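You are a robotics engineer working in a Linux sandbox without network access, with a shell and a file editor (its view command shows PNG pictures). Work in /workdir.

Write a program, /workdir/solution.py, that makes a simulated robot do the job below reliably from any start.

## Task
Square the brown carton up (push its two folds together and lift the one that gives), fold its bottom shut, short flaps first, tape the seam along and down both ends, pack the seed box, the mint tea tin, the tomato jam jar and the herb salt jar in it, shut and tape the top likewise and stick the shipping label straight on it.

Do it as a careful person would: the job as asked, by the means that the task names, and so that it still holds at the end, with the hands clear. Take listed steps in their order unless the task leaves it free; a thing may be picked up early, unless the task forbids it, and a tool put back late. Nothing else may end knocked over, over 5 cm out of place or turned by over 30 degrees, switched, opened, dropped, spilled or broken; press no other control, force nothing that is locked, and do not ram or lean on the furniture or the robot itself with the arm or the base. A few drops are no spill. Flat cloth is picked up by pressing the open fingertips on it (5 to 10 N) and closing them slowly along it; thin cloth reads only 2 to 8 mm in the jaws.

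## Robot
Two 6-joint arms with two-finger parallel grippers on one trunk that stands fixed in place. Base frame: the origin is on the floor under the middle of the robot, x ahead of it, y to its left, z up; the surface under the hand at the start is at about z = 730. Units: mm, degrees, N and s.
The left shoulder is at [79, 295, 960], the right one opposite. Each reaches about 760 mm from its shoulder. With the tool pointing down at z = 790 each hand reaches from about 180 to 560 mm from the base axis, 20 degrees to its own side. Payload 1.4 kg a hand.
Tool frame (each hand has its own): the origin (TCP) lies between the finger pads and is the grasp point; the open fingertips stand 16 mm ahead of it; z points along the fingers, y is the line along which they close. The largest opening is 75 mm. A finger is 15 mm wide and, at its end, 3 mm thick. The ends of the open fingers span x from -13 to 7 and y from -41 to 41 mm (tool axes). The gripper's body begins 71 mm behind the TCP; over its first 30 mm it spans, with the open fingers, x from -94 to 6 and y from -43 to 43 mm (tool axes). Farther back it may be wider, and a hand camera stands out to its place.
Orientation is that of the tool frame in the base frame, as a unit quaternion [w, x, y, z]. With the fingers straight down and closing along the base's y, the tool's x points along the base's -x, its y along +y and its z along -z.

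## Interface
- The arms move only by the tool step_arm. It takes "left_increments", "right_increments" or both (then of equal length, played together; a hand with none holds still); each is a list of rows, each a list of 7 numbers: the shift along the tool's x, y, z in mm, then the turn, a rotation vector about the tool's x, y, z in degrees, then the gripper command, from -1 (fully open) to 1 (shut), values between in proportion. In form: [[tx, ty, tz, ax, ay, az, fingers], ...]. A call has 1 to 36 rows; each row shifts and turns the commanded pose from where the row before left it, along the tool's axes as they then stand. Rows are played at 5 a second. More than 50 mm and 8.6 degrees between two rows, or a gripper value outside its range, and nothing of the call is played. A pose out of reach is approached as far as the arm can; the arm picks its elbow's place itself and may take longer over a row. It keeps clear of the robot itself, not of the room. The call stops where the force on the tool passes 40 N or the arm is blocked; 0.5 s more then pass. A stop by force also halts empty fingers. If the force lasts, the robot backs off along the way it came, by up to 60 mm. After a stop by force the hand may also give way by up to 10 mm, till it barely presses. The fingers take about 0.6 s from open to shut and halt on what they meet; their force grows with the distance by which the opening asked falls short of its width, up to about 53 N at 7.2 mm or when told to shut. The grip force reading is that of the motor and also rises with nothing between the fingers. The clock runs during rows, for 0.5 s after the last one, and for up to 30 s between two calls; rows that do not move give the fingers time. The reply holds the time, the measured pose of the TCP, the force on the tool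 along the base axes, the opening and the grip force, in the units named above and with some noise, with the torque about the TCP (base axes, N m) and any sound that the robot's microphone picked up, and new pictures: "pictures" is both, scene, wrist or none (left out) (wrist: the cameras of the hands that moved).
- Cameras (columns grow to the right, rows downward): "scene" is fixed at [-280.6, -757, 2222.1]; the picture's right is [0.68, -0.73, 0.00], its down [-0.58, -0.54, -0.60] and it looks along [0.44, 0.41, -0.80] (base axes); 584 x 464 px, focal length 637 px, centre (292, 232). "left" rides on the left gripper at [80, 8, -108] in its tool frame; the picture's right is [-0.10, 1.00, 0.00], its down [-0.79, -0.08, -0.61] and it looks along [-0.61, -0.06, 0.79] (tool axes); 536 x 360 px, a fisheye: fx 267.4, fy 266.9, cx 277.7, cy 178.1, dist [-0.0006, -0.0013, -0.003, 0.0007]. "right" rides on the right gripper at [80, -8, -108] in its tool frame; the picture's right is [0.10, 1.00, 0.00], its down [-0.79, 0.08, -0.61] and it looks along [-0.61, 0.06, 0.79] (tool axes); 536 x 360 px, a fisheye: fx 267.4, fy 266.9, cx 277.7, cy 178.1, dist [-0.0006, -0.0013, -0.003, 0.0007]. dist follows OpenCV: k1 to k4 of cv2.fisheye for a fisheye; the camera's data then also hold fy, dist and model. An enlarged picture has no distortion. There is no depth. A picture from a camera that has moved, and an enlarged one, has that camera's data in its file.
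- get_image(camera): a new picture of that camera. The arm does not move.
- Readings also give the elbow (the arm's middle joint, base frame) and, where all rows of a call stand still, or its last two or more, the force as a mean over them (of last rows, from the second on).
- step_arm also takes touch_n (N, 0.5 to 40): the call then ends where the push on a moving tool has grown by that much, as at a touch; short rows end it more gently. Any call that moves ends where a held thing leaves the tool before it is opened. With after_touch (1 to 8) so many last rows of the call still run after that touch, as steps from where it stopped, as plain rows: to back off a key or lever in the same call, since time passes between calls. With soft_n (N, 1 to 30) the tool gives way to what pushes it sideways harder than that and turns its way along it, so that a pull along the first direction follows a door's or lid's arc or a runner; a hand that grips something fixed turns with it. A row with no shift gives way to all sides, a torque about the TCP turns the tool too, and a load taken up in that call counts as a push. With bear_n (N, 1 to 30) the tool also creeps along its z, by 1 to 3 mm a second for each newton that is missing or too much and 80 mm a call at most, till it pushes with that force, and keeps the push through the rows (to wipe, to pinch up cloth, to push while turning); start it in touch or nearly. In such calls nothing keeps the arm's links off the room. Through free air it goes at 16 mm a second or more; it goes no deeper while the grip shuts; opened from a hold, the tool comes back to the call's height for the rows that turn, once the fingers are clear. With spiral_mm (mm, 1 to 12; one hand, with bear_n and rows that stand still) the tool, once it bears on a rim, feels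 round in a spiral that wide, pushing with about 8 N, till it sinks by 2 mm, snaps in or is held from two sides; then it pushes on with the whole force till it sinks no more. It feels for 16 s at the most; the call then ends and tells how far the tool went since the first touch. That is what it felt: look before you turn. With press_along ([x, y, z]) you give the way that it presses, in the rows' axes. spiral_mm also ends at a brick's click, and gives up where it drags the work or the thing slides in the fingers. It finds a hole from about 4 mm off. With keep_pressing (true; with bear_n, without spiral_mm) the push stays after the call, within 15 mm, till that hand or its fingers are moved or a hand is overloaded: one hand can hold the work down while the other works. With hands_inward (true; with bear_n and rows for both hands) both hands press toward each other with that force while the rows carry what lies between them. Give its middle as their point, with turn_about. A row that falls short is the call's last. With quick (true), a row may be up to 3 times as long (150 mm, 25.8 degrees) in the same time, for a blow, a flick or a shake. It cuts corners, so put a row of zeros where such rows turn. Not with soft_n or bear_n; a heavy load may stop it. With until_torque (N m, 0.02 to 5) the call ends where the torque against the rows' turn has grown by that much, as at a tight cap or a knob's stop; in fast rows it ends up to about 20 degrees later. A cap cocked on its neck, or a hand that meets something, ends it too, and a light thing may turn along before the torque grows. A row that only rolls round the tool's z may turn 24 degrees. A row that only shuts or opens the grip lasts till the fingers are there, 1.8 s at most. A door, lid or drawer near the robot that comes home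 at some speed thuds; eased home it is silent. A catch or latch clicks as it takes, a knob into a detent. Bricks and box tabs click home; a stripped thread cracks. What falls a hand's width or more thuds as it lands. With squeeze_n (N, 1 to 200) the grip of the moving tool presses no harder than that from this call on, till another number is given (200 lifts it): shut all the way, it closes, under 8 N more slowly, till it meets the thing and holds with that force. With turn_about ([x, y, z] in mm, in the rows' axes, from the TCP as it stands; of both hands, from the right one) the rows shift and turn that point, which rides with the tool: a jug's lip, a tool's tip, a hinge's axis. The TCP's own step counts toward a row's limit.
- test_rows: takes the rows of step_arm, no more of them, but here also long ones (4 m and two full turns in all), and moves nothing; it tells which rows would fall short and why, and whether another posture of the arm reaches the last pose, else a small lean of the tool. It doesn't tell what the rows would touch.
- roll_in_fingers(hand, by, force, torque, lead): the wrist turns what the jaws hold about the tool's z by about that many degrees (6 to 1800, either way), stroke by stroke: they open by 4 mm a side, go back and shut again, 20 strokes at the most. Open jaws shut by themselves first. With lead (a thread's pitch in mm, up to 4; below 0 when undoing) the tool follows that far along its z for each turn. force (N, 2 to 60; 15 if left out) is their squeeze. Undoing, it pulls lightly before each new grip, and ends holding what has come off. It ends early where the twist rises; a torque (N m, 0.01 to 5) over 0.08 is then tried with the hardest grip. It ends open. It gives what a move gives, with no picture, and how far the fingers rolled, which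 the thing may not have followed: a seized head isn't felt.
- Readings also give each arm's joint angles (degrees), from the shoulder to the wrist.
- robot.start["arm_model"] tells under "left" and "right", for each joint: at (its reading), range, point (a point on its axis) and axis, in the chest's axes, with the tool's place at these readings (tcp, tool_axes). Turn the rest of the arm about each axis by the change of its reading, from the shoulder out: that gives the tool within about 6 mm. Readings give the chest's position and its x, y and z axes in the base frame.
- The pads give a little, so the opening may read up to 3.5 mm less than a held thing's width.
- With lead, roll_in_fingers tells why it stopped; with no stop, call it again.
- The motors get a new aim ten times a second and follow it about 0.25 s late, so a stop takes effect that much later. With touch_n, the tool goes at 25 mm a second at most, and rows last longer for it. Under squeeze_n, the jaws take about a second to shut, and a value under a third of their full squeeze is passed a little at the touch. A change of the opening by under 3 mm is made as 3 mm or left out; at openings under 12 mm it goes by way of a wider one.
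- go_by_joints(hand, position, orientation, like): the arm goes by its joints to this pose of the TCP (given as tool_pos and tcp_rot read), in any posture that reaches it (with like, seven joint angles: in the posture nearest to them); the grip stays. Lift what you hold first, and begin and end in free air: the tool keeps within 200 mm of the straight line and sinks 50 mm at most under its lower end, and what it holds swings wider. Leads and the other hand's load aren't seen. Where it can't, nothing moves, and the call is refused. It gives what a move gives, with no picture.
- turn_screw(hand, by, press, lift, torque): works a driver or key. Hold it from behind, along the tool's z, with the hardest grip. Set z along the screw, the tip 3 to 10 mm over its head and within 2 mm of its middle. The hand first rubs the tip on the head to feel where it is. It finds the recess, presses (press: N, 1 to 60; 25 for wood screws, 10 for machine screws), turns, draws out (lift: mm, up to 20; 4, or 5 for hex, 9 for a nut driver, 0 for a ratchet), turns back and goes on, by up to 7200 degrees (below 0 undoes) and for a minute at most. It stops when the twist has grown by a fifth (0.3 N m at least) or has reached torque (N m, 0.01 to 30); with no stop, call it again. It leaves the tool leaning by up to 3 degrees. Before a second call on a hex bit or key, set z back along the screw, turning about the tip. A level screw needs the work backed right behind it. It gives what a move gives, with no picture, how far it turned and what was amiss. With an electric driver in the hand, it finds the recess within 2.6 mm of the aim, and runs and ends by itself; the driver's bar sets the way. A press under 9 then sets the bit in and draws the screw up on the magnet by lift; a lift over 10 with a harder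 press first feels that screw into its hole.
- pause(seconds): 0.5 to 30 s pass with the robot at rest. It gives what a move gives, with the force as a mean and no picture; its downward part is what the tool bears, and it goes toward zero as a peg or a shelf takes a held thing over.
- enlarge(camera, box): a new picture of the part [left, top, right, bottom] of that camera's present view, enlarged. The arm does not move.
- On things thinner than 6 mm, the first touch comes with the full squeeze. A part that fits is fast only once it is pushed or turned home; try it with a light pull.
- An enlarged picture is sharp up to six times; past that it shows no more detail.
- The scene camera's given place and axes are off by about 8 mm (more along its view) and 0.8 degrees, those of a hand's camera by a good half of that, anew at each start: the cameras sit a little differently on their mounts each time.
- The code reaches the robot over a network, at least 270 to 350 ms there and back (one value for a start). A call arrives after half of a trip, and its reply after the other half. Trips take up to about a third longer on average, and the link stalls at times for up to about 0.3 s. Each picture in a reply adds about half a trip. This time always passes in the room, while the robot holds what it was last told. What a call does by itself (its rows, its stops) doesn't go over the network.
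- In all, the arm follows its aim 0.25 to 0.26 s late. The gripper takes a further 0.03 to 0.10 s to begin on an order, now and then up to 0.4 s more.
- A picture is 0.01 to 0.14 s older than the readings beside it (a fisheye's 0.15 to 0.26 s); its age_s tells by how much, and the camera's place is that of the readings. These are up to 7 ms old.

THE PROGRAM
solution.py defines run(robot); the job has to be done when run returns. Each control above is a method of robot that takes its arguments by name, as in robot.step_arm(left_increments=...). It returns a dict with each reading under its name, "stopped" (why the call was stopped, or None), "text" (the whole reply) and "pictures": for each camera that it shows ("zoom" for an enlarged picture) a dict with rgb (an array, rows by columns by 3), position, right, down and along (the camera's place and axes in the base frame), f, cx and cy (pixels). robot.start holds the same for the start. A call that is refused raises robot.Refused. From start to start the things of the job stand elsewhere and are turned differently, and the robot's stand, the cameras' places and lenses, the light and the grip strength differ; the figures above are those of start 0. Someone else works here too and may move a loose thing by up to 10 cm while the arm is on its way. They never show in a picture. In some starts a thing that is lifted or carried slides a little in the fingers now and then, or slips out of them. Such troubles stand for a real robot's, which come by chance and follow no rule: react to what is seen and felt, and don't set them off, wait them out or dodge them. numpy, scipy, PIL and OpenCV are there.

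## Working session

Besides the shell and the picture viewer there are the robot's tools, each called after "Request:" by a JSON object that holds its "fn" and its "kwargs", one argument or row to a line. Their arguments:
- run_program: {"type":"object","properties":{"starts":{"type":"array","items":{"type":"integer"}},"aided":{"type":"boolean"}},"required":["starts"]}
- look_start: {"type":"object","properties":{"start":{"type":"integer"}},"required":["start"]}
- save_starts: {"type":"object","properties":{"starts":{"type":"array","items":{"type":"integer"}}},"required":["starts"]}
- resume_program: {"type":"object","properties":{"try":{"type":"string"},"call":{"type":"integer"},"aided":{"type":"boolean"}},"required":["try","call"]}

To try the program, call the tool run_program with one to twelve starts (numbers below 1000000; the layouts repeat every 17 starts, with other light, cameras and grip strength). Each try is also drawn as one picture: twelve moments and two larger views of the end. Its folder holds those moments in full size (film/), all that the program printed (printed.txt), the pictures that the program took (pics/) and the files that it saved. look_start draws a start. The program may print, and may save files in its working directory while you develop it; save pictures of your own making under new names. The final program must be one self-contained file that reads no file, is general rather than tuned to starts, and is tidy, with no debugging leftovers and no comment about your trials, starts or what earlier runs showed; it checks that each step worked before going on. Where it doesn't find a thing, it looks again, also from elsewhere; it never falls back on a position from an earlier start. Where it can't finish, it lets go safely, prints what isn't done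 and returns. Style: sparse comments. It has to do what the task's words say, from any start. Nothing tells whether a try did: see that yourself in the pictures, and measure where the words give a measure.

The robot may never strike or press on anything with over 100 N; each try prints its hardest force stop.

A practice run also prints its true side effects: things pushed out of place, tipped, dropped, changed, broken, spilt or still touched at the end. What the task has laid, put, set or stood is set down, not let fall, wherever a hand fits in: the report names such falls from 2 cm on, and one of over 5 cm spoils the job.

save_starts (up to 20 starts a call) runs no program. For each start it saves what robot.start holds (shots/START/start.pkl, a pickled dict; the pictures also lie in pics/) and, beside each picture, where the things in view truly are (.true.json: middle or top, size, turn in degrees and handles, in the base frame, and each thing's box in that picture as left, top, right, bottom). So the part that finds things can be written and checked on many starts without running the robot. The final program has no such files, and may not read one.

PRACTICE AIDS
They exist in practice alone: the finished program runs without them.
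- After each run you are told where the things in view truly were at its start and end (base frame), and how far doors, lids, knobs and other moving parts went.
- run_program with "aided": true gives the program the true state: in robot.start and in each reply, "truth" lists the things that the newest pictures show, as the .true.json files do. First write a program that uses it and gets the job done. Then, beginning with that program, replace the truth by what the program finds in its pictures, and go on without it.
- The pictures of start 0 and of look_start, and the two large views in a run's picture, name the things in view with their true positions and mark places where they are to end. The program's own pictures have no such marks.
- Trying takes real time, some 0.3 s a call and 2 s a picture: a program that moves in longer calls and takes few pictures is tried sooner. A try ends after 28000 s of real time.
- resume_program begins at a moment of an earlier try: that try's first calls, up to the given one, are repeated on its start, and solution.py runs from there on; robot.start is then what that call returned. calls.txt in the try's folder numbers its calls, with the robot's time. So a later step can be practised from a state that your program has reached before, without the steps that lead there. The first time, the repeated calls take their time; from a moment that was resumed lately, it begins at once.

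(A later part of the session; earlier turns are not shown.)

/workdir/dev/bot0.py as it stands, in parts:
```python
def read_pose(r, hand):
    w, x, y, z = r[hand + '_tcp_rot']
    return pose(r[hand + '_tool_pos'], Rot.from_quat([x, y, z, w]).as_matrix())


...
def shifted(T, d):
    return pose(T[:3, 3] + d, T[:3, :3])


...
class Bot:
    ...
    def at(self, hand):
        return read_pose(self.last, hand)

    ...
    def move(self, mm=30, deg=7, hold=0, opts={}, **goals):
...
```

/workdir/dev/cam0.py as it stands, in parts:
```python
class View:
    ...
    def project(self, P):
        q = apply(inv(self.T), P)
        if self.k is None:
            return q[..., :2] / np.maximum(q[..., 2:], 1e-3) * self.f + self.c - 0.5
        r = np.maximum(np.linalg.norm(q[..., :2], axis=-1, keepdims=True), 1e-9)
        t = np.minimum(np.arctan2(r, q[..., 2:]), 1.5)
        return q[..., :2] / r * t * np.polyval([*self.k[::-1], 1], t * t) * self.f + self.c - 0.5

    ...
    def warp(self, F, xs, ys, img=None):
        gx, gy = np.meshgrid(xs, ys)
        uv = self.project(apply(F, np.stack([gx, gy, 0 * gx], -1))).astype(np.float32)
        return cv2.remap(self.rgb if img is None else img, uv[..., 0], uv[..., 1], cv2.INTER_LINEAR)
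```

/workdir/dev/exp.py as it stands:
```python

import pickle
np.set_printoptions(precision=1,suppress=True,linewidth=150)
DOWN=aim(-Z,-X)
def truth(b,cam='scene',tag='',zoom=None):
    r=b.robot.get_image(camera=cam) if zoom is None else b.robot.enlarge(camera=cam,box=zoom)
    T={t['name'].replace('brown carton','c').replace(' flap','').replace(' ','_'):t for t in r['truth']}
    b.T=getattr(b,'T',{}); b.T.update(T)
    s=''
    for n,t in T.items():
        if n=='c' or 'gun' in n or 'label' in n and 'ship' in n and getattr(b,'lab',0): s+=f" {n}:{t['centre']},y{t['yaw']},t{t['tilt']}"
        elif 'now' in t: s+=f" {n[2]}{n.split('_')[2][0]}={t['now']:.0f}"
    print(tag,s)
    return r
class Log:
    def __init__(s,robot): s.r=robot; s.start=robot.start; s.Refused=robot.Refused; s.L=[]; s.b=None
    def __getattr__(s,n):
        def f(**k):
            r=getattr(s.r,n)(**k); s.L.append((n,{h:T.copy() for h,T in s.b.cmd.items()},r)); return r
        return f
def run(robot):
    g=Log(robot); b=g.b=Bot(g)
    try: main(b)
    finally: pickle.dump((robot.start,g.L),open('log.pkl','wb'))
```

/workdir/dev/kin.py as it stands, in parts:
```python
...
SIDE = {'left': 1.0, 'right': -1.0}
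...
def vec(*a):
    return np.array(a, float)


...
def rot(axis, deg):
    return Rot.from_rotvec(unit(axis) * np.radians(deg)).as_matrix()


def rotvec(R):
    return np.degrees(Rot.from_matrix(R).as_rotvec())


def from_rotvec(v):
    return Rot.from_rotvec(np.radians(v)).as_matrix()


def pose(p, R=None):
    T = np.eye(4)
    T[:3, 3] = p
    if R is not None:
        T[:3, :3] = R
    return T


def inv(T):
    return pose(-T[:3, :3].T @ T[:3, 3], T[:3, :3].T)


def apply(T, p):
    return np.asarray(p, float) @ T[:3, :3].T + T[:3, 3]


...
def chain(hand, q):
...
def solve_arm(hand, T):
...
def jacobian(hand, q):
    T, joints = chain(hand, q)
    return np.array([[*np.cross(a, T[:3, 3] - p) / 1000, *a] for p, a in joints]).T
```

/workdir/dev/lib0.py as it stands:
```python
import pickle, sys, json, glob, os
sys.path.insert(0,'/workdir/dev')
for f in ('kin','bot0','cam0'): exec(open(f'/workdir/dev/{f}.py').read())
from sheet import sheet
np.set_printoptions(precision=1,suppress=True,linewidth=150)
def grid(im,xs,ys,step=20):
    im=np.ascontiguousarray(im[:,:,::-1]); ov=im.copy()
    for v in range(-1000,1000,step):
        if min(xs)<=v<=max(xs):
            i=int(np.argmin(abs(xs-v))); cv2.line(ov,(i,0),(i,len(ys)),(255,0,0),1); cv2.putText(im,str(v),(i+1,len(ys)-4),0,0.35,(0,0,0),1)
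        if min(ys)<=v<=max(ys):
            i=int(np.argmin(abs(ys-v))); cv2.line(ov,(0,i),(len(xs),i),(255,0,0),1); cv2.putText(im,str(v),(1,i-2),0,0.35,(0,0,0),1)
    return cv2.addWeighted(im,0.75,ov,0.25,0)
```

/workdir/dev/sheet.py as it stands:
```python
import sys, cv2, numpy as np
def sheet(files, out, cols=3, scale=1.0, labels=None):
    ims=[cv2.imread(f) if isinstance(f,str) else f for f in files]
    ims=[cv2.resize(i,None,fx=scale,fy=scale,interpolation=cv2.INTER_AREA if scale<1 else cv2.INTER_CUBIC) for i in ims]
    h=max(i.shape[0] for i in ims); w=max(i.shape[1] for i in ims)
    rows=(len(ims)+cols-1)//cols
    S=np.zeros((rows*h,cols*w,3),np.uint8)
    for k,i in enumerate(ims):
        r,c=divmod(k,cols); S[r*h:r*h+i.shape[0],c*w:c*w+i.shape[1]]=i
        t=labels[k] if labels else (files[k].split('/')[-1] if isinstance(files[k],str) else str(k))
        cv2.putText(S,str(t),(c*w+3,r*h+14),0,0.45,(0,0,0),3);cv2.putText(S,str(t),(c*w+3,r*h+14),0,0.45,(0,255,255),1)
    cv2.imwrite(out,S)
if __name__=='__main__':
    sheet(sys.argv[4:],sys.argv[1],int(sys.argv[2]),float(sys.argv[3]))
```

View /workdir/dev/v/a.png

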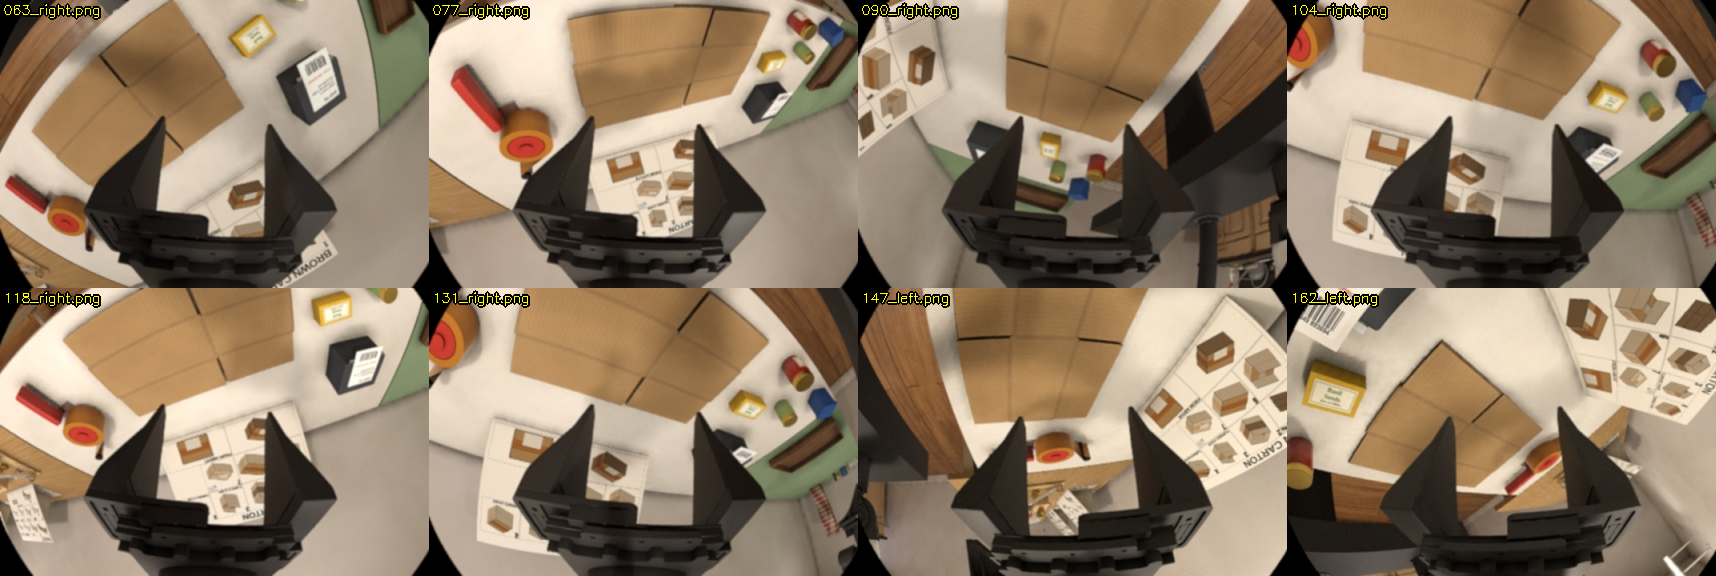

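```bash
cd /workdir; python3 -c "
exec(open('dev/lib0.py').read())
s=pickle.load(open('shots/12/start.pkl','rb'))
V=View(s['pictures']['scene'])
G=pose((460,-37,740),rot(Z,-90))
xs=np.arange(-135,295,0.33);ys=np.arange(150,-150,-0.33)
cv2.imwrite('dev/v/a.png',grid(V.warp(G,xs,ys),xs,ys))
T={}
for c in ('scene','left','right'):
    for t in json.load(open(f'shots/12/pics/000_{c}.true.json'))['things']: T[t['name']]=t
for n,t in T.items():
    if 'pivot' in t: print(n[13:],*[apply(inv(G),vec(*p))+10*Z for p in (t['centre'],t['pivot'],*t.get('handles',[]))])
"
```

```text
left bottom flap [-35. -87.   8.] [-35. -47.   8.] [ -10. -120.    9.]
front bottom flap [ -0. -91.   2.] [ -0. -51.   2.] [ -37. -124.    2.]
back bottom flap [160. -91.  11.] [160. -51.  11.] [ 197. -124.   11.]
left wall [-35.   0.   8.] [45.  0.  9.]
right bottom flap [195. -87.   5.] [195. -47.   5.] [ 169. -120.    4.]
back wall [160.  -0.  11.] [275.  -0.   9.]
right wall [195.  -0.   5.] [115.  -0.   3.]
left top flap [-35.  87.   8.] [-35.  47.   8.] [-35. 120.   8.]
```

View /workdir/dev/v/a.png

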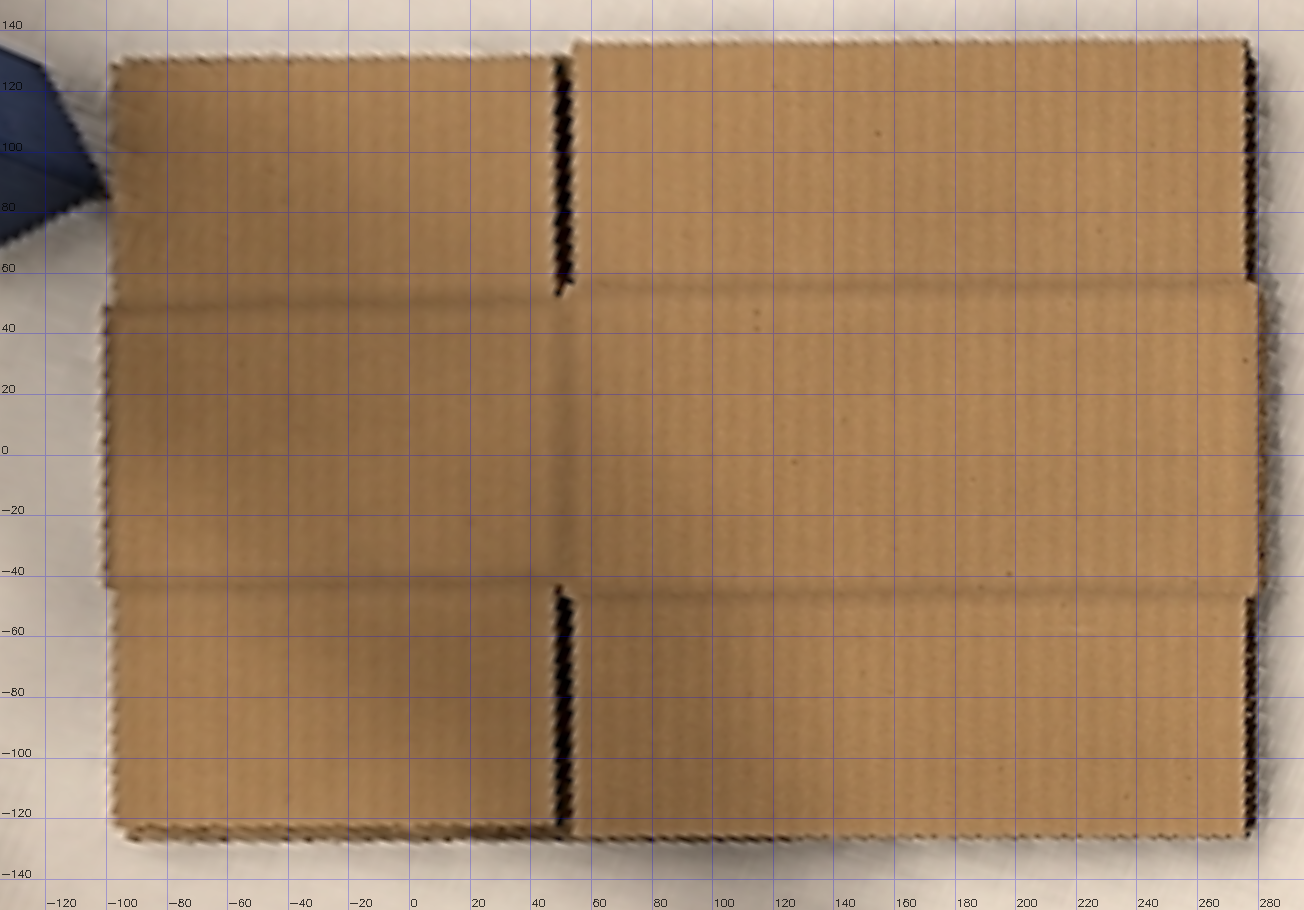

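```bash
cd /workdir
cat > dev/calib_study.py <<'E'
exec(open('/workdir/dev/lib0.py').read())
from scipy.optimize import least_squares
from scipy.ndimage import map_coordinates
def outline(step=6):
    E=[((-112,130.5,3.5),(42,130.5,3.5),(0,1)),((48,130.5,12),(272,130.5,12),(0,1)),((-112,-130.5,3.5),(42,-130.5,3.5),(0,-1)),((48,-130.5,12),(272,-130.5,12),(0,-1)),
       ((-115,-45,4),(-115,45,4),(-1,0)),((275,-45,10),(275,45,10),(1,0)),((-112,55,4),(-112,125,4),(-1,0)),((-112,-55,4),(-112,-125,4),(-1,0)),((272,55,10),(272,125,10),(1,0)),((272,-55,10),(272,-125,10),(1,0))]
    P,N=[],[]
    for a,b,n in E:
        for t in np.linspace(0.04,0.96,int(np.linalg.norm(vec(*a)-b)/step)):
            P.append(vec(*a)+t*(vec(*b)-a));N.append((*n,0))
    return np.array(P),np.array(N,float)
def fit(V,G,items):
    P,N=outline();P=apply(G,P);N=N@G[:3,:3].T
    im=cv2.GaussianBlur(V.rgb.astype(np.float32),(0,0),0.7)
    ch=(im[...,0]-im[...,2])/(im[...,0]+im[...,2]+20); lum=im.mean(2)
    T0=V.T.copy(); x=np.zeros(6)
    def cam(x): return T0@pose(x[:3],from_rotvec(x[3:]))
    for R in (22,12,6,4):
        V.T=cam(x); u=V.project(P); tn=V.project(P+np.cross(N,Z))-u; n=np.c_[-tn[:,1],tn[:,0]]; n/=np.linalg.norm(n,axis=1)[:,None]; n*=np.sign(((V.project(P+N)-u)*n).sum(1))[:,None]
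        s=np.arange(-R-4,R+4.01,0.25); S=u[:,None]+s[None,:,None]*n[:,None]
        c=map_coordinates(ch,[S[...,1],S[...,0]],order=1,cval=np.nan); l=map_coordinates(lum,[S[...,1],S[...,0]],order=1,cval=np.nan)
        g=c[:,12:-20]-c[:,20:-12]; ok=(c[:,:-32]>0.25)&(c[:,32:]<0.17)&(l[:,32:]>100)
        g=np.where(ok&np.isfinite(g),g,0);k=g.argmax(1);good=g.max(1)>0.04
        m=u+s[16:-16][k][:,None]*n
        def res(x):
            V.T=cam(x); return np.r_[((V.project(P[good])-m[good])*n[good]).sum(1),x[:3]/30,x[3:]/6]
        o=least_squares(res,x,loss='soft_l1',f_scale=0.5);x=o.x
    V.T=cam(x); cov=np.linalg.inv(o.jac.T@o.jac)
    return V.T,good.sum(),np.std(o.fun),np.sqrt(np.diag(cov)),(P[good],m[good],n[good])
if __name__=='__main__':
    st,L=pickle.load(open('/workdir/runs/008_start4/log.pkl','rb'))
    G=pose((410,-137,730),rot(Z,-90)); out=[]
    for i,(n,c,r) in enumerate(L):
        if n!='get_image': continue
        h=list(r['pictures'])[0]; V=View(r['pictures'][h]); T0=V.T.copy(); a=L[i-1][2]; M=read_pose(a,h)
        T,k,sd,cv,obs=fit(V,G,None)
        Tt=T@inv(inv(M)@T0); q=solve_arm(h,M)[0]
        out.append((h,q,M,T0,T,obs,r['pictures'][h],c[h],L[i-3][2],a))
        if cv[3:].max()<0.45: print(h[0],k,'%.2f'%sd,q.round(),'tcp',Tt[:3,3]-M[:3,3],'rot',rotvec(Tt[:3,:3]@M[:3,:3].T),'dq',solve_arm(h,Tt)[0]-q)
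    pickle.dump(out,open('/tmp/cal.pkl','wb'))
    print(inv(M)@T0)
E
python3 dev/calib_study.py
```

```text
r 192 0.70 [-36.  -9. 122.  60.  60. -34.] tcp [-6.1  2.6  6.9] rot [ 1.7  1.6 -2.8] dq [-0.9 -0.5 -0.9  2.6 -0.2  2.2]
r 119 0.47 [ 10.   4. 120.  40.  71. -67.] tcp [ -8.8 -12.1   1.8] rot [ 0.8  2.  -2.8] dq [-2.4 -1.1  0.5  2.2 -0.9  0.7]
r 132 0.41 [ -6.   9. 109.  53.  80.  -2.] tcp [-7.8  4.4  6.2] rot [ 0.6  0.6 -3.2] dq [ 0.2 -2.   0.9  1.1 -0.1  3.5]
r 133 0.52 [  4.   0. 125.  36.  74. -51.] tcp [-10.1  -9.3   2.2] rot [ 1.   1.7 -3.1] dq [-2.2 -1.3  0.6  2.1 -0.7  1.2]
r 138 0.24 [  -2.   10.  102.   64.   69. -107.] tcp [ -7.7 -18.    1.9] rot [ 0.7  1.5 -3.3] dq [-3.4 -0.3 -0.2  2.  -0.6 -0. ]
r 129 0.32 [  5.   9. 104.  62.  75. -95.] tcp [ -7.3 -18.    3.2] rot [ 0.6  1.3 -3.5] dq [-3.4 -0.8  0.   2.  -0.7  0.2]
r 81 0.18 [ 15.  22. 102.  28.  64. -59.] tcp [ -9.  -16.1  -3.9] rot [ 2.   2.7 -2.3] dq [-2.7 -1.1  2.1  0.7 -2.5  0.9]
r 143 0.28 [  9.  35.  67.  71.  90. -86.] tcp [ -9.9 -10.7   3.6] rot [ 0.8  0.5 -3.7] dq [-1.4 -1.8  1.9  0.3 -0.5  2.4]
r 137 0.27 [  19.   23.   95.   72.  104. -103.] tcp [  0.5 -10.5   7.2] rot [-0.2 -0.5 -3.8] dq [-1.7  0.  -1.7  1.7 -0.1  2.2]
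r 155 0.71 [ 15. -26. 142.  30. 105.  -7.] tcp [-8.1  2.7 -1. ] rot [ 1.8  0.2 -2.3] dq [ 0.6 -1.5  0.6  1.5  0.2  3.6]
r 149 0.39 [ 21. -12. 116.  54.  94.  40.] tcp [-5.9  6.3  4. ] rot [ 0.5  0.5 -3.4] dq [ 2.  -0.5 -0.6  1.8  1.5  5.2]
r 166 0.36 [-24.  38.  58.  78.  59. -92.] tcp [-13.1  -5.7   1.2] rot [ 1.4  1.6 -3. ] dq [-1.5 -1.4  2.1  0.4 -0.5  1.8]
r 145 0.34 [  1.  12.  94.  66.  82. -27.] tcp [-10.3  -1.    5.2] rot [ 0.5  0.8 -3.5] dq [-0.6 -1.7  0.9  1.2 -0.2  2.9]
r 111 0.35 [ 18.  13.  97.  62.  84. -60.] tcp [ -9.3 -11.7   4. ] rot [ 0.5  1.  -3.3] dq [-1.8 -1.9  1.3  1.2 -0.6  1.6]
r 144 0.34 [  5.   7. 104.  57.  78. -22.] tcp [-12.7  -0.1   4.8] rot [ 0.2  0.8 -3.4] dq [-0.1 -2.6  1.8  0.9  0.4  3.4]
l 134 0.51 [ 62.  33.  80.  36. 101. -15.] tcp [-5.5  5.4 -3.8] rot [-2.5 -2.1  2. ] dq [ 0.8 -3.6  7.7 -6.9  2.1  2. ]
l 128 0.54 [ 57.  42.  61.  54. 104.  68.] tcp [-9.8 -6.3 -4.3] rot [-1.5 -2.3  2. ] dq [ 2.1 -2.4  5.7 -5.   2.7  3.4]
l 158 0.23 [ 56.  46.  56.  44. 103. -72.] tcp [-4.7 -4.4  4.4] rot [-1.7 -2.2  1.8] dq [ 1.2 -1.5  3.  -3.6  2.4  2.1]
l 137 0.31 [ 52.  47.  48.  59.  89. -22.] tcp [-2.9  2.1 -2.7] rot [-1.1 -2.4  2.6] dq [ 0.7 -4.4  9.1 -7.   2.6  2.4]
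l 119 0.61 [ 48.  32.  82.  49. 104.  53.] tcp [-10.7  -6.3  -4.3] rot [-1.  -3.   2.3] dq [ 2.4 -2.4  5.2 -4.4  3.   4.2]
l 157 0.19 [ 27.  39.  52.  63.  83. -83.] tcp [ 0.4 -0.2  6.9] rot [-0.5 -2.6  2.4] dq [ 0.6 -2.6  4.  -4.1  2.   2.3]
l 141 0.60 [57. 57. 39. 57. 88. 47.] tcp [-7.3 -1.3 -7. ] rot [-1.  -2.1  2.4] dq [ 1.4 -5.4 12.2 -8.8  2.9  2.7]
l 169 0.40 [ 30.  46.  62.  44.  71. -87.] tcp [ 1.4 -3.8 -0. ] rot [-0.6 -1.5  1.9] dq [ 0.7 -1.1  2.7 -4.   1.5  2.3]
l 170 0.82 [ 73.  40.  60.  77. 129.  67.] tcp [-5.9 -4.  -9.2] rot [-2.7 -2.9  1.6] dq [ 1.5 -1.8  5.5 -4.6  2.1  4. ]
l 125 0.53 [48. 34. 74. 56. 99. 54.] tcp [-9.6 -5.8 -3.2] rot [-0.7 -3.   2.5] dq [ 2.3 -2.8  5.4 -4.4  3.1  4.2]
l 168 0.28 [ 56.  48.  47.  56. 110. -88.] tcp [-3.  -4.3  6. ] rot [-1.9 -2.5  2. ] dq [ 1.1 -1.3  2.5 -3.3  2.4  2.3]
l 163 0.29 [ 51.  50.  50.  44. 101. -75.] tcp [-5.3 -3.9  5.5] rot [-1.6 -2.4  1.7] dq [ 1.2 -2.3  4.4 -4.5  2.5  1.9]
l 171 0.72 [ 61.  -2. 126.  16. 103.  42.] tcp [-2.7 -2.8 -6. ] rot [-2.1 -1.9  2.2] dq [ 1.7 -0.6  3.5 -5.   3.   2.6]
l 131 0.50 [51. 43. 62. 42. 92.  7.] tcp [-6.6  1.  -3.9] rot [-1.3 -2.2  2.4] dq [ 1.1 -3.7  8.1 -6.7  2.8  2.4]
l 171 0.67 [ 68.  37.  65.  66. 120.  43.] tcp [-6.7 -3.5 -6.7] rot [-2.3 -2.9  2. ] dq [ 1.7 -2.1  5.5 -4.7  2.6  3.7]
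l 157 0.60 [ 72.  52.  38.  64. 113.  59.] tcp [-7.9 -2.5 -7.5] rot [-2.1 -2.1  2.2] dq [ 1.6 -4.3 10.4 -7.6  3.   3.1]
[[  -0.1   -0.8   -0.6   80.3]
 [   1.    -0.1   -0.1    8.5]
 [   0.    -0.6    0.8 -108.6]
 [   0.     0.     0.     1. ]]
```

```bash
cd /workdir; cat > dev/calib_study2.py <<'E'
exec(open('/workdir/dev/lib0.py').read())
from scipy.optimize import least_squares
np.set_printoptions(precision=2)
D=pickle.load(open('/tmp/cal.pkl','rb'))
def grav(h,q):
    T,J=chain(h,q)
    ms=[(1.2,(J[1][0]+J[2][0])/2,1),(0.9,(J[2][0]+J[3][0])/2,2),(0.45,J[4][0],3),(0.4,J[5][0],4),(0.7,apply(T,(-44,0,-80)),5)]
    return np.array([sum(np.cross(c-p,-9.81*m*Z)@a/1000 for m,c,k in ms if k>=j) for j,(p,a) in enumerate(J)])
for h in ('right','left'):
    d=[x for x in D if x[0]==h and len(x[5][0])>100]
    G=[grav(h,x[1]) for x in d]; Vs=[View(x[6]) for x in d]
    S=[np.sign(x[1]-solve_arm(h,read_pose(x[8],h))[0]) for x in d]
    mount=inv(d[0][2])@d[0][3]; base=pose((60,300*SIDE[h],919))
    def cam(p,i):
        return base@pose(p[:3],from_rotvec(p[3:6]))@inv(base)@chain(h,d[i][1]+p[6:12]+p[18:24]*G[i]+p[24:30]*S[i]+p[30:36]*np.tanh(G[i]/0.05))[0]@pose(p[12:15],from_rotvec(p[15:18]))@mount
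    def err(p,i):
        Vs[i].T=cam(p,i);P,m,n=d[i][5];return ((Vs[i].project(P)-m)*n).sum(1)
    for name,free in (('mount',range(12,18)),('mount+dq',range(6,18)),('+base',range(18)),('dq+grav',[*range(6,18),19,20,21,22]),('+base+grav',[*range(18),19,20,21,22]),('+dir',[*range(6,18),19,20,21,22,*range(24,30)]),('+sign',[*range(6,18),19,20,21,22,33,34,35])):
        free=list(free); sc=np.array([5]*3+[1]*3+[2]*6+[10]*3+[3]*3+[1]*18)[free]
        def full(x): p=np.zeros(36);p[free]=x;return p
        o=least_squares(lambda x:np.concatenate([err(full(x),i)[::3] for i in range(len(d))]+[x/sc]),np.zeros(len(free)),loss='soft_l1',f_scale=0.7)
        p=full(o.x);e=np.concatenate([err(p,i) for i in range(len(d))])
        print(h,name,'mad %.2f'%(1.48*np.median(abs(e))),o.x)
E
python3 dev/calib_study2.py
python3 -c "
exec(open('dev/lib0.py').read())
ims=[]
for h in ('left','right'):
  for i in (0,1,2,3,4,5):
    ims.append(cv2.imread(f'shots/{i}/pics/000_{h}.png')[125:215,165:385])
sheet(ims,'dev/v/a.png',6,1.4)"
```

```text
Traceback (most recent call last):
  File "/workdir/dev/calib_study2.py", line 12, in <module>
    S=[np.sign(x[1]-solve_arm(h,read_pose(x[8],h))[0]) for x in d]
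                                ~~~~~~~~~^^^^^^^^
  File "<string>", line 4, in read_pose
KeyError: 'right_tcp_rot'
```

View /workdir/dev/v/a.png

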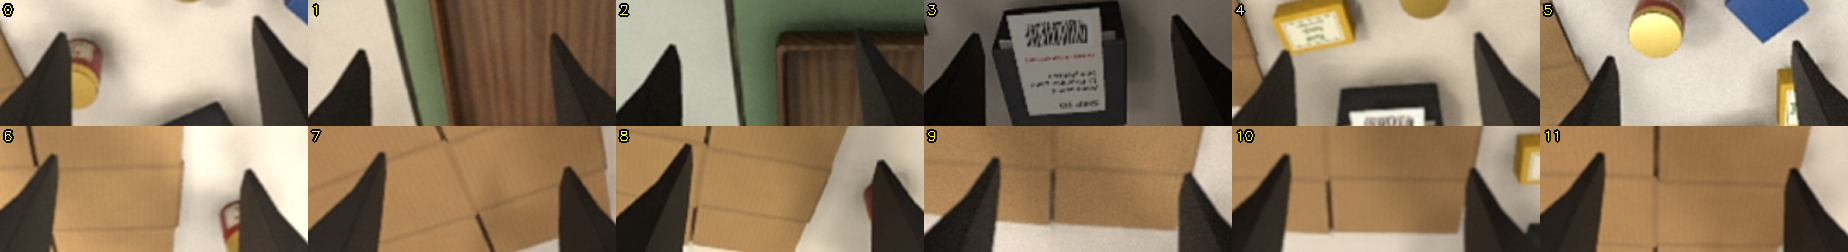

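```bash
cd /workdir; sed -i 's/r\[.pictures.\]\[h\],c\[h\],L\[i-3\]\[2\],a))/r["pictures"][h],c[h],[l[2] for l in L[:i-1] if l[0]=="step_arm"][-1],a))/' dev/calib_study.py; python3 dev/calib_study.py >/dev/null; python3 dev/calib_study2.py
```

```text
right mount mad 1.71 [ 7.99 10.63 -7.09  0.27  0.13  3.74]
right mount+dq mad 0.87 [-0.18  1.44 -1.44  1.17  0.18  1.07  8.88  6.78 -7.73  0.15 -0.74  2.37]
right +base mad 0.72 [  3.53  -5.12  -9.73  -0.08  -0.78   0.1    0.41   1.02  -1.27   1.7    0.05   1.19   6.45   8.03 -11.43   0.17  -0.39   2.82]
right dq+grav mad 0.79 [-0.22  0.47 -1.19  1.24  0.23  1.06  7.35  6.52 -4.89  0.02 -0.54  2.35  0.05 -0.02  0.62 -0.05]
right +base+grav mad 0.61 [ 4.   -4.23  1.36 -0.03 -0.95  0.07  0.3  -0.1  -0.28  0.79  0.01  1.14  6.54  6.32 -2.14 -0.11 -0.44  2.72  0.09  0.06  0.76  1.75]
right +dir mad 0.63 [-0.33  0.31 -0.88  1.3   0.16  1.02  6.79  6.08 -4.42  0.06 -0.39  2.26  0.05 -0.06  0.53 -0.25 -0.12 -0.04 -0.06 -0.11 -0.14 -0.06]
right +sign mad 0.76 [-0.31  0.41 -0.86  1.27  0.14  1.05  7.47  7.05 -4.25  0.1  -0.51  2.28  0.04 -0.09  0.57 -0.72  0.09  0.2   0.  ]
left mount mad 4.03 [ 1.34  1.9   6.71  0.23 -1.5  -2.64]
left mount+dq mad 0.99 [ 0.7   0.72 -0.06 -1.73  1.27  0.66  4.19  0.9  -3.98 -0.52 -0.35 -1.87]
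left +base mad 0.80 [-7.6   0.66  1.76 -0.13 -1.08 -0.08  0.33  1.64  0.08 -2.52  1.12  0.64  3.07  1.21 -2.09 -0.51 -0.11 -1.84]
left dq+grav mad 0.92 [ 0.68 -0.49  2.8  -2.9   1.22  0.66  3.59  0.44 -5.88 -0.65 -0.2  -1.83  0.07 -0.28  0.13 -0.51]
left +base+grav mad 0.77 [-7.16 -1.52  1.27  0.26 -0.9  -0.06  0.23 -0.88  2.55 -3.09  0.97  0.63  3.19  0.86  0.22 -0.65 -0.17 -1.76  0.09 -0.2   0.46  0.39]
left +dir mad 0.80 [ 0.73 -1.04  2.86 -2.89  1.28  0.66  3.62  0.49 -4.36 -0.64 -0.22 -1.83  0.09 -0.25  0.18 -0.17 -0.08 -0.01  0.02 -0.04 -0.09  0.09]
left +sign mad 0.88 [ 0.68 -0.7   3.77 -1.79  1.21  0.65  3.66  0.54 -5.56 -0.64 -0.23 -1.81  0.08 -0.44  0.43 -0.92 -1.36  0.1   0.  ]
```

```bash
cd /workdir
cat > dev/tips_study.py <<'E'
exec(open('/workdir/dev/lib0.py').read())
from scipy.optimize import least_squares
def tips(rgb,V,h):
    out=[]
    g=cv2.resize(rgb,None,fx=4,fy=4,interpolation=cv2.INTER_CUBIC).astype(float).max(2)
    for s in (-1,1):
        u=V.project(vec(7,39*s,16)); x0,y0=(u*4).astype(int)-(70,70)
        w=g[y0:y0+200,x0:x0+140]
        th=(np.percentile(w,8)+np.percentile(w,70))/2
        n,lab=cv2.connectedComponents((w<th).astype(np.uint8))
        k=np.bincount(lab[-1][lab[-1]>0]).argmax(); yy,xx=np.nonzero(lab==k)
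        top=yy.min(); out.append(((vec(xx[yy<top+8].mean(),top)+(x0,y0))+0.5)/4-0.5)
    return np.array(out)
for h in ('left','right'):
    A=[]
    for i in range(17):
        s=pickle.load(open(f'shots/{i}/start.pkl','rb')); p=s['pictures'][h]; V=View(p); V.T=inv(read_pose(s,h))@V.T; T0=V.T.copy()
        t=tips(p['rgb'],V,h)
        def res(x): V.T=shifted(T0,x); return (V.project(np.array([[7,-39,16],[7,39,16.]]))-t).ravel()
        o=least_squares(res,np.zeros(3)); 
        if abs(o.fun).max()<1.2: A.append(o.x)
        print(h,i,t.ravel(),o.x,o.fun)
    print(np.median(A,0),np.std(A,0),T0[:3,3])
E
python3 dev/tips_study.py | awk 'NR<7 || NR>17 && NR<25 || NR>35'
```

```text
left 0 [208.7 147.6 348.3 136.1] [-0.8 -0.3 -2.3] [ 0.   0.1 -0.  -0.1]
left 1 [202.6 159.9 340.8 148.1] [6.2 4.4 0.1] [-0.  -0.3  0.   0.3]
left 2 [204.4 156.4 352.7 140.6] [-3.4 -0.4  7.6] [-0.2 -1.7  0.1  1.7]
left 3 [201.  148.1 344.8 135.1] [-3.7  3.5  1.6] [-0.  -0.3  0.   0.3]
left 4 [202.4 160.4 340.8 147.4] [4.3 2.5 0.4] [-0.1 -0.5  0.   0.5]
left 5 [190.1 162.6 347.7 153.4] [-4.7  4.4 17.1] [ 0.2  2.1 -0.1 -2. ]
[3.9 1.3 0.4] [5.  3.1 3.5] [  78.8    8.2 -107.9]
right 0 [187.5 128.6 342.5 155.4] [-7.6  6.5 11.6] [-0.4  7.   0.8 -7.1]
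right 1 [217.  143.4 350.5 153.6] [ 5.4 -5.  -6.3] [ 0.  -0.6 -0.1  0.6]
right 2 [215.5 137.1 354.1 148.9] [ 0.3 -4.6 -2.5] [ 0.  -0.1 -0.   0.1]
right 3 [215.6 146.9 353.7 157.6] [ 4.7 -5.1 -0.7] [ 0.  -0.4 -0.   0.4]
right 4 [202.9 144.9 336.7 154.1] [ 7.   4.3 -6.1] [ 0.  -0.7 -0.1  0.7]
right 5 [207.4 143.6 346.  154.6] [ 3.9 -0.2 -1.1] [ 0.  -0.2 -0.   0.2]
[-0.3 -0.8  0.3] [4.7 3.5 4.9] [  80.5   -7.8 -108. ]
```

```bash
cd /workdir
cat >> dev/exp.py <<'E'
CAL={'right':([-0.18,1.44,-1.44,1.17,0.18,1.07],[8.88,6.78,-7.73],[0.15,-0.74,2.37],[7,4.3,-6.1]),'left':([0.7,0.72,-0.06,-1.73,1.27,0.66],[4.19,0.9,-3.98],[-0.52,-0.35,-1.87],[4.3,2.5,0.4])}
KP=vec(250,400,250,20,15,9)
def handerr(h): return pose(CAL[h][1],from_rotvec(CAL[h][2]))@pose(-vec(*CAL[h][3]))
def real(h,T): return chain(h,solve_arm(h,T)[0]+CAL[h][0])[0]@handerr(h)
def want(h,T,F=None,at=None):
    q=solve_arm(h,T@inv(handerr(h)))[0]-CAL[h][0]
    if F is not None:
        F=vec(*F); M=np.zeros(3) if at is None else np.cross(T[:3,:3]@at,F)/1000
        q=q+np.degrees(jacobian(h,q).T@np.r_[F,M]/KP)
    return chain(h,q)[0]
def tipat(p,R,tip): return pose(vec(*p)-R@tip,R)
def st(b,tag='',**tips):
    print(tag,b.last['clock'],*[f"{h[0]} {apply(real(h,b.at(h)),t)} F{vec(*b.last.get(h+'_mean force',b.last[h+'_force']))} w{b.last[h+'_width']}" for h,t in tips.items()])
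E
cat > /tmp/t.py <<'E'
def main(b):
    x=410; yl=-22; yr=-412
    RL=lambda t: rot(X,-t)@DOWN
    RR=lambda t: rot(X,t)@rot(Y,-12)@DOWN
    tl,tr=vec(0,-3,16),vec(5,-37.5,16)
    L=lambda y,z,t,F=None: want('left',tipat((x,y,z),RL(t),tl),F,tl)
    R=lambda y,z,t,F=None: want('right',tipat((x,y,z),RR(t),tr),F,tr)
    S=lambda tag='': st(b,tag,left=tl,right=tr)
    b.grip['left']=1
    b.move(left=L(yl+8,850,15),right=R(yr-12,850,25))
    b.move(left=L(yl+8,738,15),right=R(yr-12,738,25),hold=2)
    b.move(left=L(yl+8,728,15,(0,0,-10)),right=R(yr-12,732,25),hold=3,mm=5);S()
    b.move(right=R(yr+8,732,25,(0,5,1)),hold=3,mm=5);S();truth(b)
    def arc(a,F):
        u=vec(0,np.cos(np.radians(a)),-np.sin(np.radians(a)));p=vec(0,yl+5,732)-u*387
        return R(p[1],p[2],25,u*F)
    b.move(right=[arc(a,5) for a in range(2,24,2)],mm=10,hold=2);S();truth(b)
    for F in range(8,38,3):
        b.move(left=L(yl+8,728,15,(0,-0.5*F,-10)),right=arc(22,F),mm=5,hold=3);S(F);truth(b)
        if b.T['c_left_wall']['now']>10: break
E
cat dev/kin.py dev/bot0.py dev/cam0.py dev/exp.py /tmp/t.py > solution.py
```

```text
(no output)
```

Request:
{"fn": "run_program", "kwargs": {
  "starts": [4],
  "aided": true
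}}

```text
start 4: the program ran to its end; ended at 41 s after 27 calls; force stops 0; side effects: parcel right is still touched; parcel back is still touched; parcel left is still touched; picture: runs/009_start4/film.png
truly, at the start (base frame, mm): brown carton middle [410.0, -137.0, 732.0], turned -90.0 degrees; seed box middle [415.0, 60.0, 745.0], turned -82.0 degrees; brown carton inside top [365.0, -137.0, 813.0], turned -90.0 degrees; mint tea tin middle [280.0, 249.0, 762.0], turned 134.0 degrees; tomato jam jar middle [281.0, 71.0, 761.0], turned -89.0 degrees; herb salt jar middle [371.0, 170.0, 759.0], turned 123.0 degrees; shipping label middle [545.0, 128.0, 805.0], turned -90.0 degrees; brown carton left bottom flap middle [323.0, -102.0, 738.0], turned to 0.0 degrees (shut 90.0, open 0.0); brown carton front bottom flap middle [319.0, -137.0, 732.0], turned to 0.0 degrees (shut 90.0, open 0.0); brown carton left wall middle [410.0, -102.0, 738.0], turned to 2.0 degrees (shut 90.0, open 0.0); brown carton back bottom flap middle [319.0, -297.0, 741.0], turned to 0.0 degrees (shut 90.0, open 0.0); brown carton left top flap middle [497.0, -102.0, 738.0], turned to 0.0 degrees (shut 90.0, open 0.0); brown carton back wall middle [410.0, -297.0, 741.0], turned to 178.0 degrees (shut 90.0, open 0.0); brown carton front top flap middle [501.0, -137.0, 732.0], turned to 0.0 degrees (shut 90.0, open 0.0); brown carton right bottom flap middle [323.0, -332.0, 735.0], turned to -0.0 degrees (shut 90.0, open 0.0); brown carton right wall middle [410.0, -332.0, 735.0], turned to 2.0 degrees (shut 90.0, open 0.0)
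truly, at the end (base frame, mm): brown carton middle [412.0, -132.0, 795.0], turned -94.0 degrees; seed box middle [415.0, 60.0, 745.0], turned -82.0 degrees; brown carton inside top [370.0, -84.0, 863.0], turned -94.0 degrees; mint tea tin middle [280.0, 249.0, 762.0], turned 134.0 degrees; tomato jam jar middle [281.0, 71.0, 761.0], turned -89.0 degrees; herb salt jar middle [371.0, 170.0, 759.0], turned 123.0 degrees; shipping label middle [545.0, 128.0, 805.0], turned -90.0 degrees; brown carton right wall middle [402.0, -293.0, 906.0], turned to 2.1 degrees (shut 90.0, open 0.0); brown carton back wall middle [404.0, -260.0, 892.0], turned to 177.9 degrees (shut 90.0, open 0.0); brown carton left wall middle [414.0, -99.0, 781.0], turned to 2.1 degrees (shut 90.0, open 0.0); brown carton right bottom flap middle [315.0, -288.0, 905.0], turned to -0.0 degrees (shut 90.0, open 0.0); brown carton right top flap middle [489.0, -298.0, 905.0], turned to -0.0 degrees (shut 90.0, open 0.0); brown carton back bottom flap middle [313.0, -254.0, 892.0], turned to 0.0 degrees (shut 90.0, open 0.0); brown carton back top flap middle [495.0, -266.0, 892.0], turned to 0.0 degrees (shut 90.0, open 0.0); brown carton left bottom flap middle [326.0, -94.0, 781.0], turned to 0.0 degrees (shut 90.0, open 0.0); brown carton left top flap middle [501.0, -105.0, 781.0], turned to 0.0 degrees (shut 90.0, open 0.0)
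truly, parts that move: brown carton left bottom flap turns from 90 (shut) to 0 (open) degrees: 0 at the start, 0 to 0 on the way, 0 at the end; brown carton front bottom flap turns from 90 (shut) to 0 (open) degrees: 0 at the start, 0 to 0 on the way, -0 at the end; brown carton left wall turns from 90 (shut) to 0 (open) degrees: 2 at the start, 2 to 2.1 on the way, 2.1 at the end; brown carton back bottom flap turns from 90 (shut) to 0 (open) degrees: 0 at the start, 0 to 0 on the way, 0 at the end; brown carton left top flap turns from 90 (shut) to 0 (open) degrees: 0 at the start, 0 to 0 on the way, 0 at the end; brown carton back wall turns from 90 (shut) to 0 (open) degrees: 178 at the start, 177.9 to 178 on the way, 177.9 at the end; brown carton front top flap turns from 90 (shut) to 0 (open) degrees: 0 at the start, 0 to 0 on the way, 0 at the end; brown carton right bottom flap turns from 90 (shut) to 0 (open) degrees: -0 at the start, -0 to -0 on the way, -0 at the end
 7.3 l [407.1 -10.5 728.6] F[-0.1  1.2 11.9] w0.0 r [ 408.8 -425.4  733. ] F[-0.1 -0.2  1.4] w75.1
 10.4 l [407.1 -10.5 728.6] F[-0.2  1.5 12.5] w0.0 r [ 407.2 -394.8  731.7] F[ 2.2 -3.9 -1.6] w75.1
  c:[411.0, -122.0, 732.0],y-90.0,t0 rw=2 lw=2 bw=178 rb=-0 rt=-0 lb=0 lt=0 bb=0 bt=0
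 16.5 l [407.  -10.6 728.6] F[-0.5  1.7 12.6] w0.0 r [ 408.1 -367.4  873.9] F[ 0.3 -1.5 -1.7] w75.1
  c:[411.0, -116.0, 774.0],y-90.0,t21 rw=2 lw=2 bw=178 rb=-0 lb=0 lt=0 bb=0 bt=0 fb=0
8 19.0 l [406.6 -12.1 729.1] F[-2.5  5.8 11.8] w0.0 r [ 406.7 -361.5  876.4] F[ 1.2 -2.2 -0.4] w75.1
  c:[410.0, -115.0, 776.0],y-90.0,t23 rw=2 lw=2 bw=178 rb=-0 lb=0 lt=0 bb=0 bt=0 fb=0
11 21.4 l [406.5 -12.6 729.5] F[-0.5  5.8 12.1] w0.0 r [ 404.1 -352.6  878.7] F[-1.2 -1.4 -0.4] w75.1
  c:[410.0, -114.0, 779.0],y-90.0,t24 rw=2 lw=2 bw=178 rb=-0 lb=0 lt=0 bb=0 bt=0 fb=-0
14 23.8 l [406.3 -13.3 729.8] F[ 0.   7.1 11.1] w0.0 r [ 402.6 -343.8  880.8] F[ 1.2 -1.9  0.3] w75.1
  c:[410.0, -113.0, 781.0],y-90.0,t25 rw=2 lw=2 bw=178 rb=-0 lb=0 lt=0 bb=0 bt=0 fb=-0
17 26.1 l [406.  -13.9 729.8] F[ 0.3  8.  11.9] w0.0 r [ 399.9 -335.6  883.4] F[-1.8 -0.7  0.1] w75.1
  c:[409.0, -112.0, 783.0],y-91.0,t27 rw=2 lw=2 bw=178 rb=-0 rt=-0 lb=0 lt=0 bb=0 bt=0
20 28.4 l [406.3 -15.6 730. ] F[-2.3 10.4  9.4] w0.0 r [ 397.1 -327.3  885.1] F[-0.8 -0.6 -0.2] w75.1
  c:[408.0, -113.0, 785.0],y-91.0,t28 rw=2 bw=178 lw=2 rb=-0 rt=-0 lb=0 bb=0 bt=0 lt=0
23 30.7 l [406.3 -16.  730.2] F[-0.   8.4  9.3] w0.0 r [ 396.4 -319.9  887.6] F[-1.2 -0.5 -0.1] w75.1
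  c:[408.0, -112.0, 787.0],y-91.0,t29 rw=2 bw=178 lw=2 rb=-0 rt=-0 lb=0 bb=0 bt=0 lt=0
26 33.0 l [413.8 -37.3 732.2] F[0.3 5.9 5.7] w0.0 r [ 394.2 -311.5  891.3] F[-1.1 -0.5 -0.3] w75.1
  c:[414.0, -133.0, 793.0],y-93.0,t32 rw=2 bw=178 lw=2 rb=-0 rt=-0 bb=0 bt=0 lb=0 lt=0
29 35.3 l [413.2 -40.6 732.4] F[-1.4  4.3  0.6] w0.0 r [ 392.9 -307.7  892. ] F[ 0.7 -3.7  2.2] w75.1
  c:[413.0, -134.0, 794.0],y-93.0,t33 rw=2 bw=178 lw=2 rb=-0 rt=-0 bb=0 bt=0 lb=0 lt=0
32 37.7 l [413.  -40.3 732.2] F[0.1 4.4 0.8] w0.0 r [ 390.  -304.5  893.8] F[-2.  -4.3  2.7] w75.1
  c:[412.0, -133.0, 794.0],y-93.0,t33 rw=2 bw=178 lw=2 rb=-0 rt=-0 bb=0 bt=0 lb=0 lt=0
35 40.0 l [412.8 -40.5 732.3] F[-2.2  7.5 -0.2] w0.0 r [ 387.5 -298.5  896.9] F[-0.1 -7.5  4.7] w75.1
  c:[412.0, -132.0, 795.0],y-93.0,t34 rw=2 bw=178 lw=2 rb=-0 rt=-0 bb=0 bt=0 lb=0 lt=0
```

```bash
cd /workdir; tail -3 runs/009_start4/calls.txt; python3 - <<'E'
s=open('dev/exp.py').read()
s=s.replace("s.L.append((n,{h:T.copy() for h,T in s.b.cmd.items()},r))","s.L.append((n,{**{h:T.copy() for h,T in s.b.cmd.items()},'grip':dict(s.b.grip)},r))")
s=s.replace("""    try: main(b)""","""    if robot.start['clock']>0:
        e=min((l for l in pickle.load(open(f'/workdir/runs/{FROM}/log.pkl','rb'))[1] if 'clock' in l[2]),key=lambda l:abs(l[2]['clock']-robot.start['clock']))
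        b.cmd={h:e[1][h] for h in SIDE}; b.grip=e[1].get('grip',b.grip); print('resumed',e[2]['clock'],robot.start['clock'])
    try: main(b)""")
open('dev/exp.py','w').write(s)
E
cat > /tmp/t.py <<'E'
FROM='009_start4'
def main(b):
    tl,tr=vec(0,-3,16),vec(5,-37.5,16)
    S=lambda tag='': st(b,tag,left=tl,right=tr)
    TL,TR=real('left',b.at('left')),real('right',b.at('right'))
    TL=shifted(TL,-3*Z)
    u=vec(0,np.cos(np.radians(34)),-np.sin(np.radians(34)))
    for F in range(8,38,3):
        b.move(left=want('left',TL,(0,-0.4*F,-12),tl),right=want('right',TR,u*F,vec(0,-20,-60)),mm=5,hold=3);S(F);truth(b)
        if b.T['c_left_wall']['now']>10: break
E
cat dev/kin.py dev/bot0.py dev/cam0.py dev/exp.py /tmp/t.py > solution.py
```

```text
25 38.0 s get_image
26 40.0 s step_arm
27 40.4 s get_image
```

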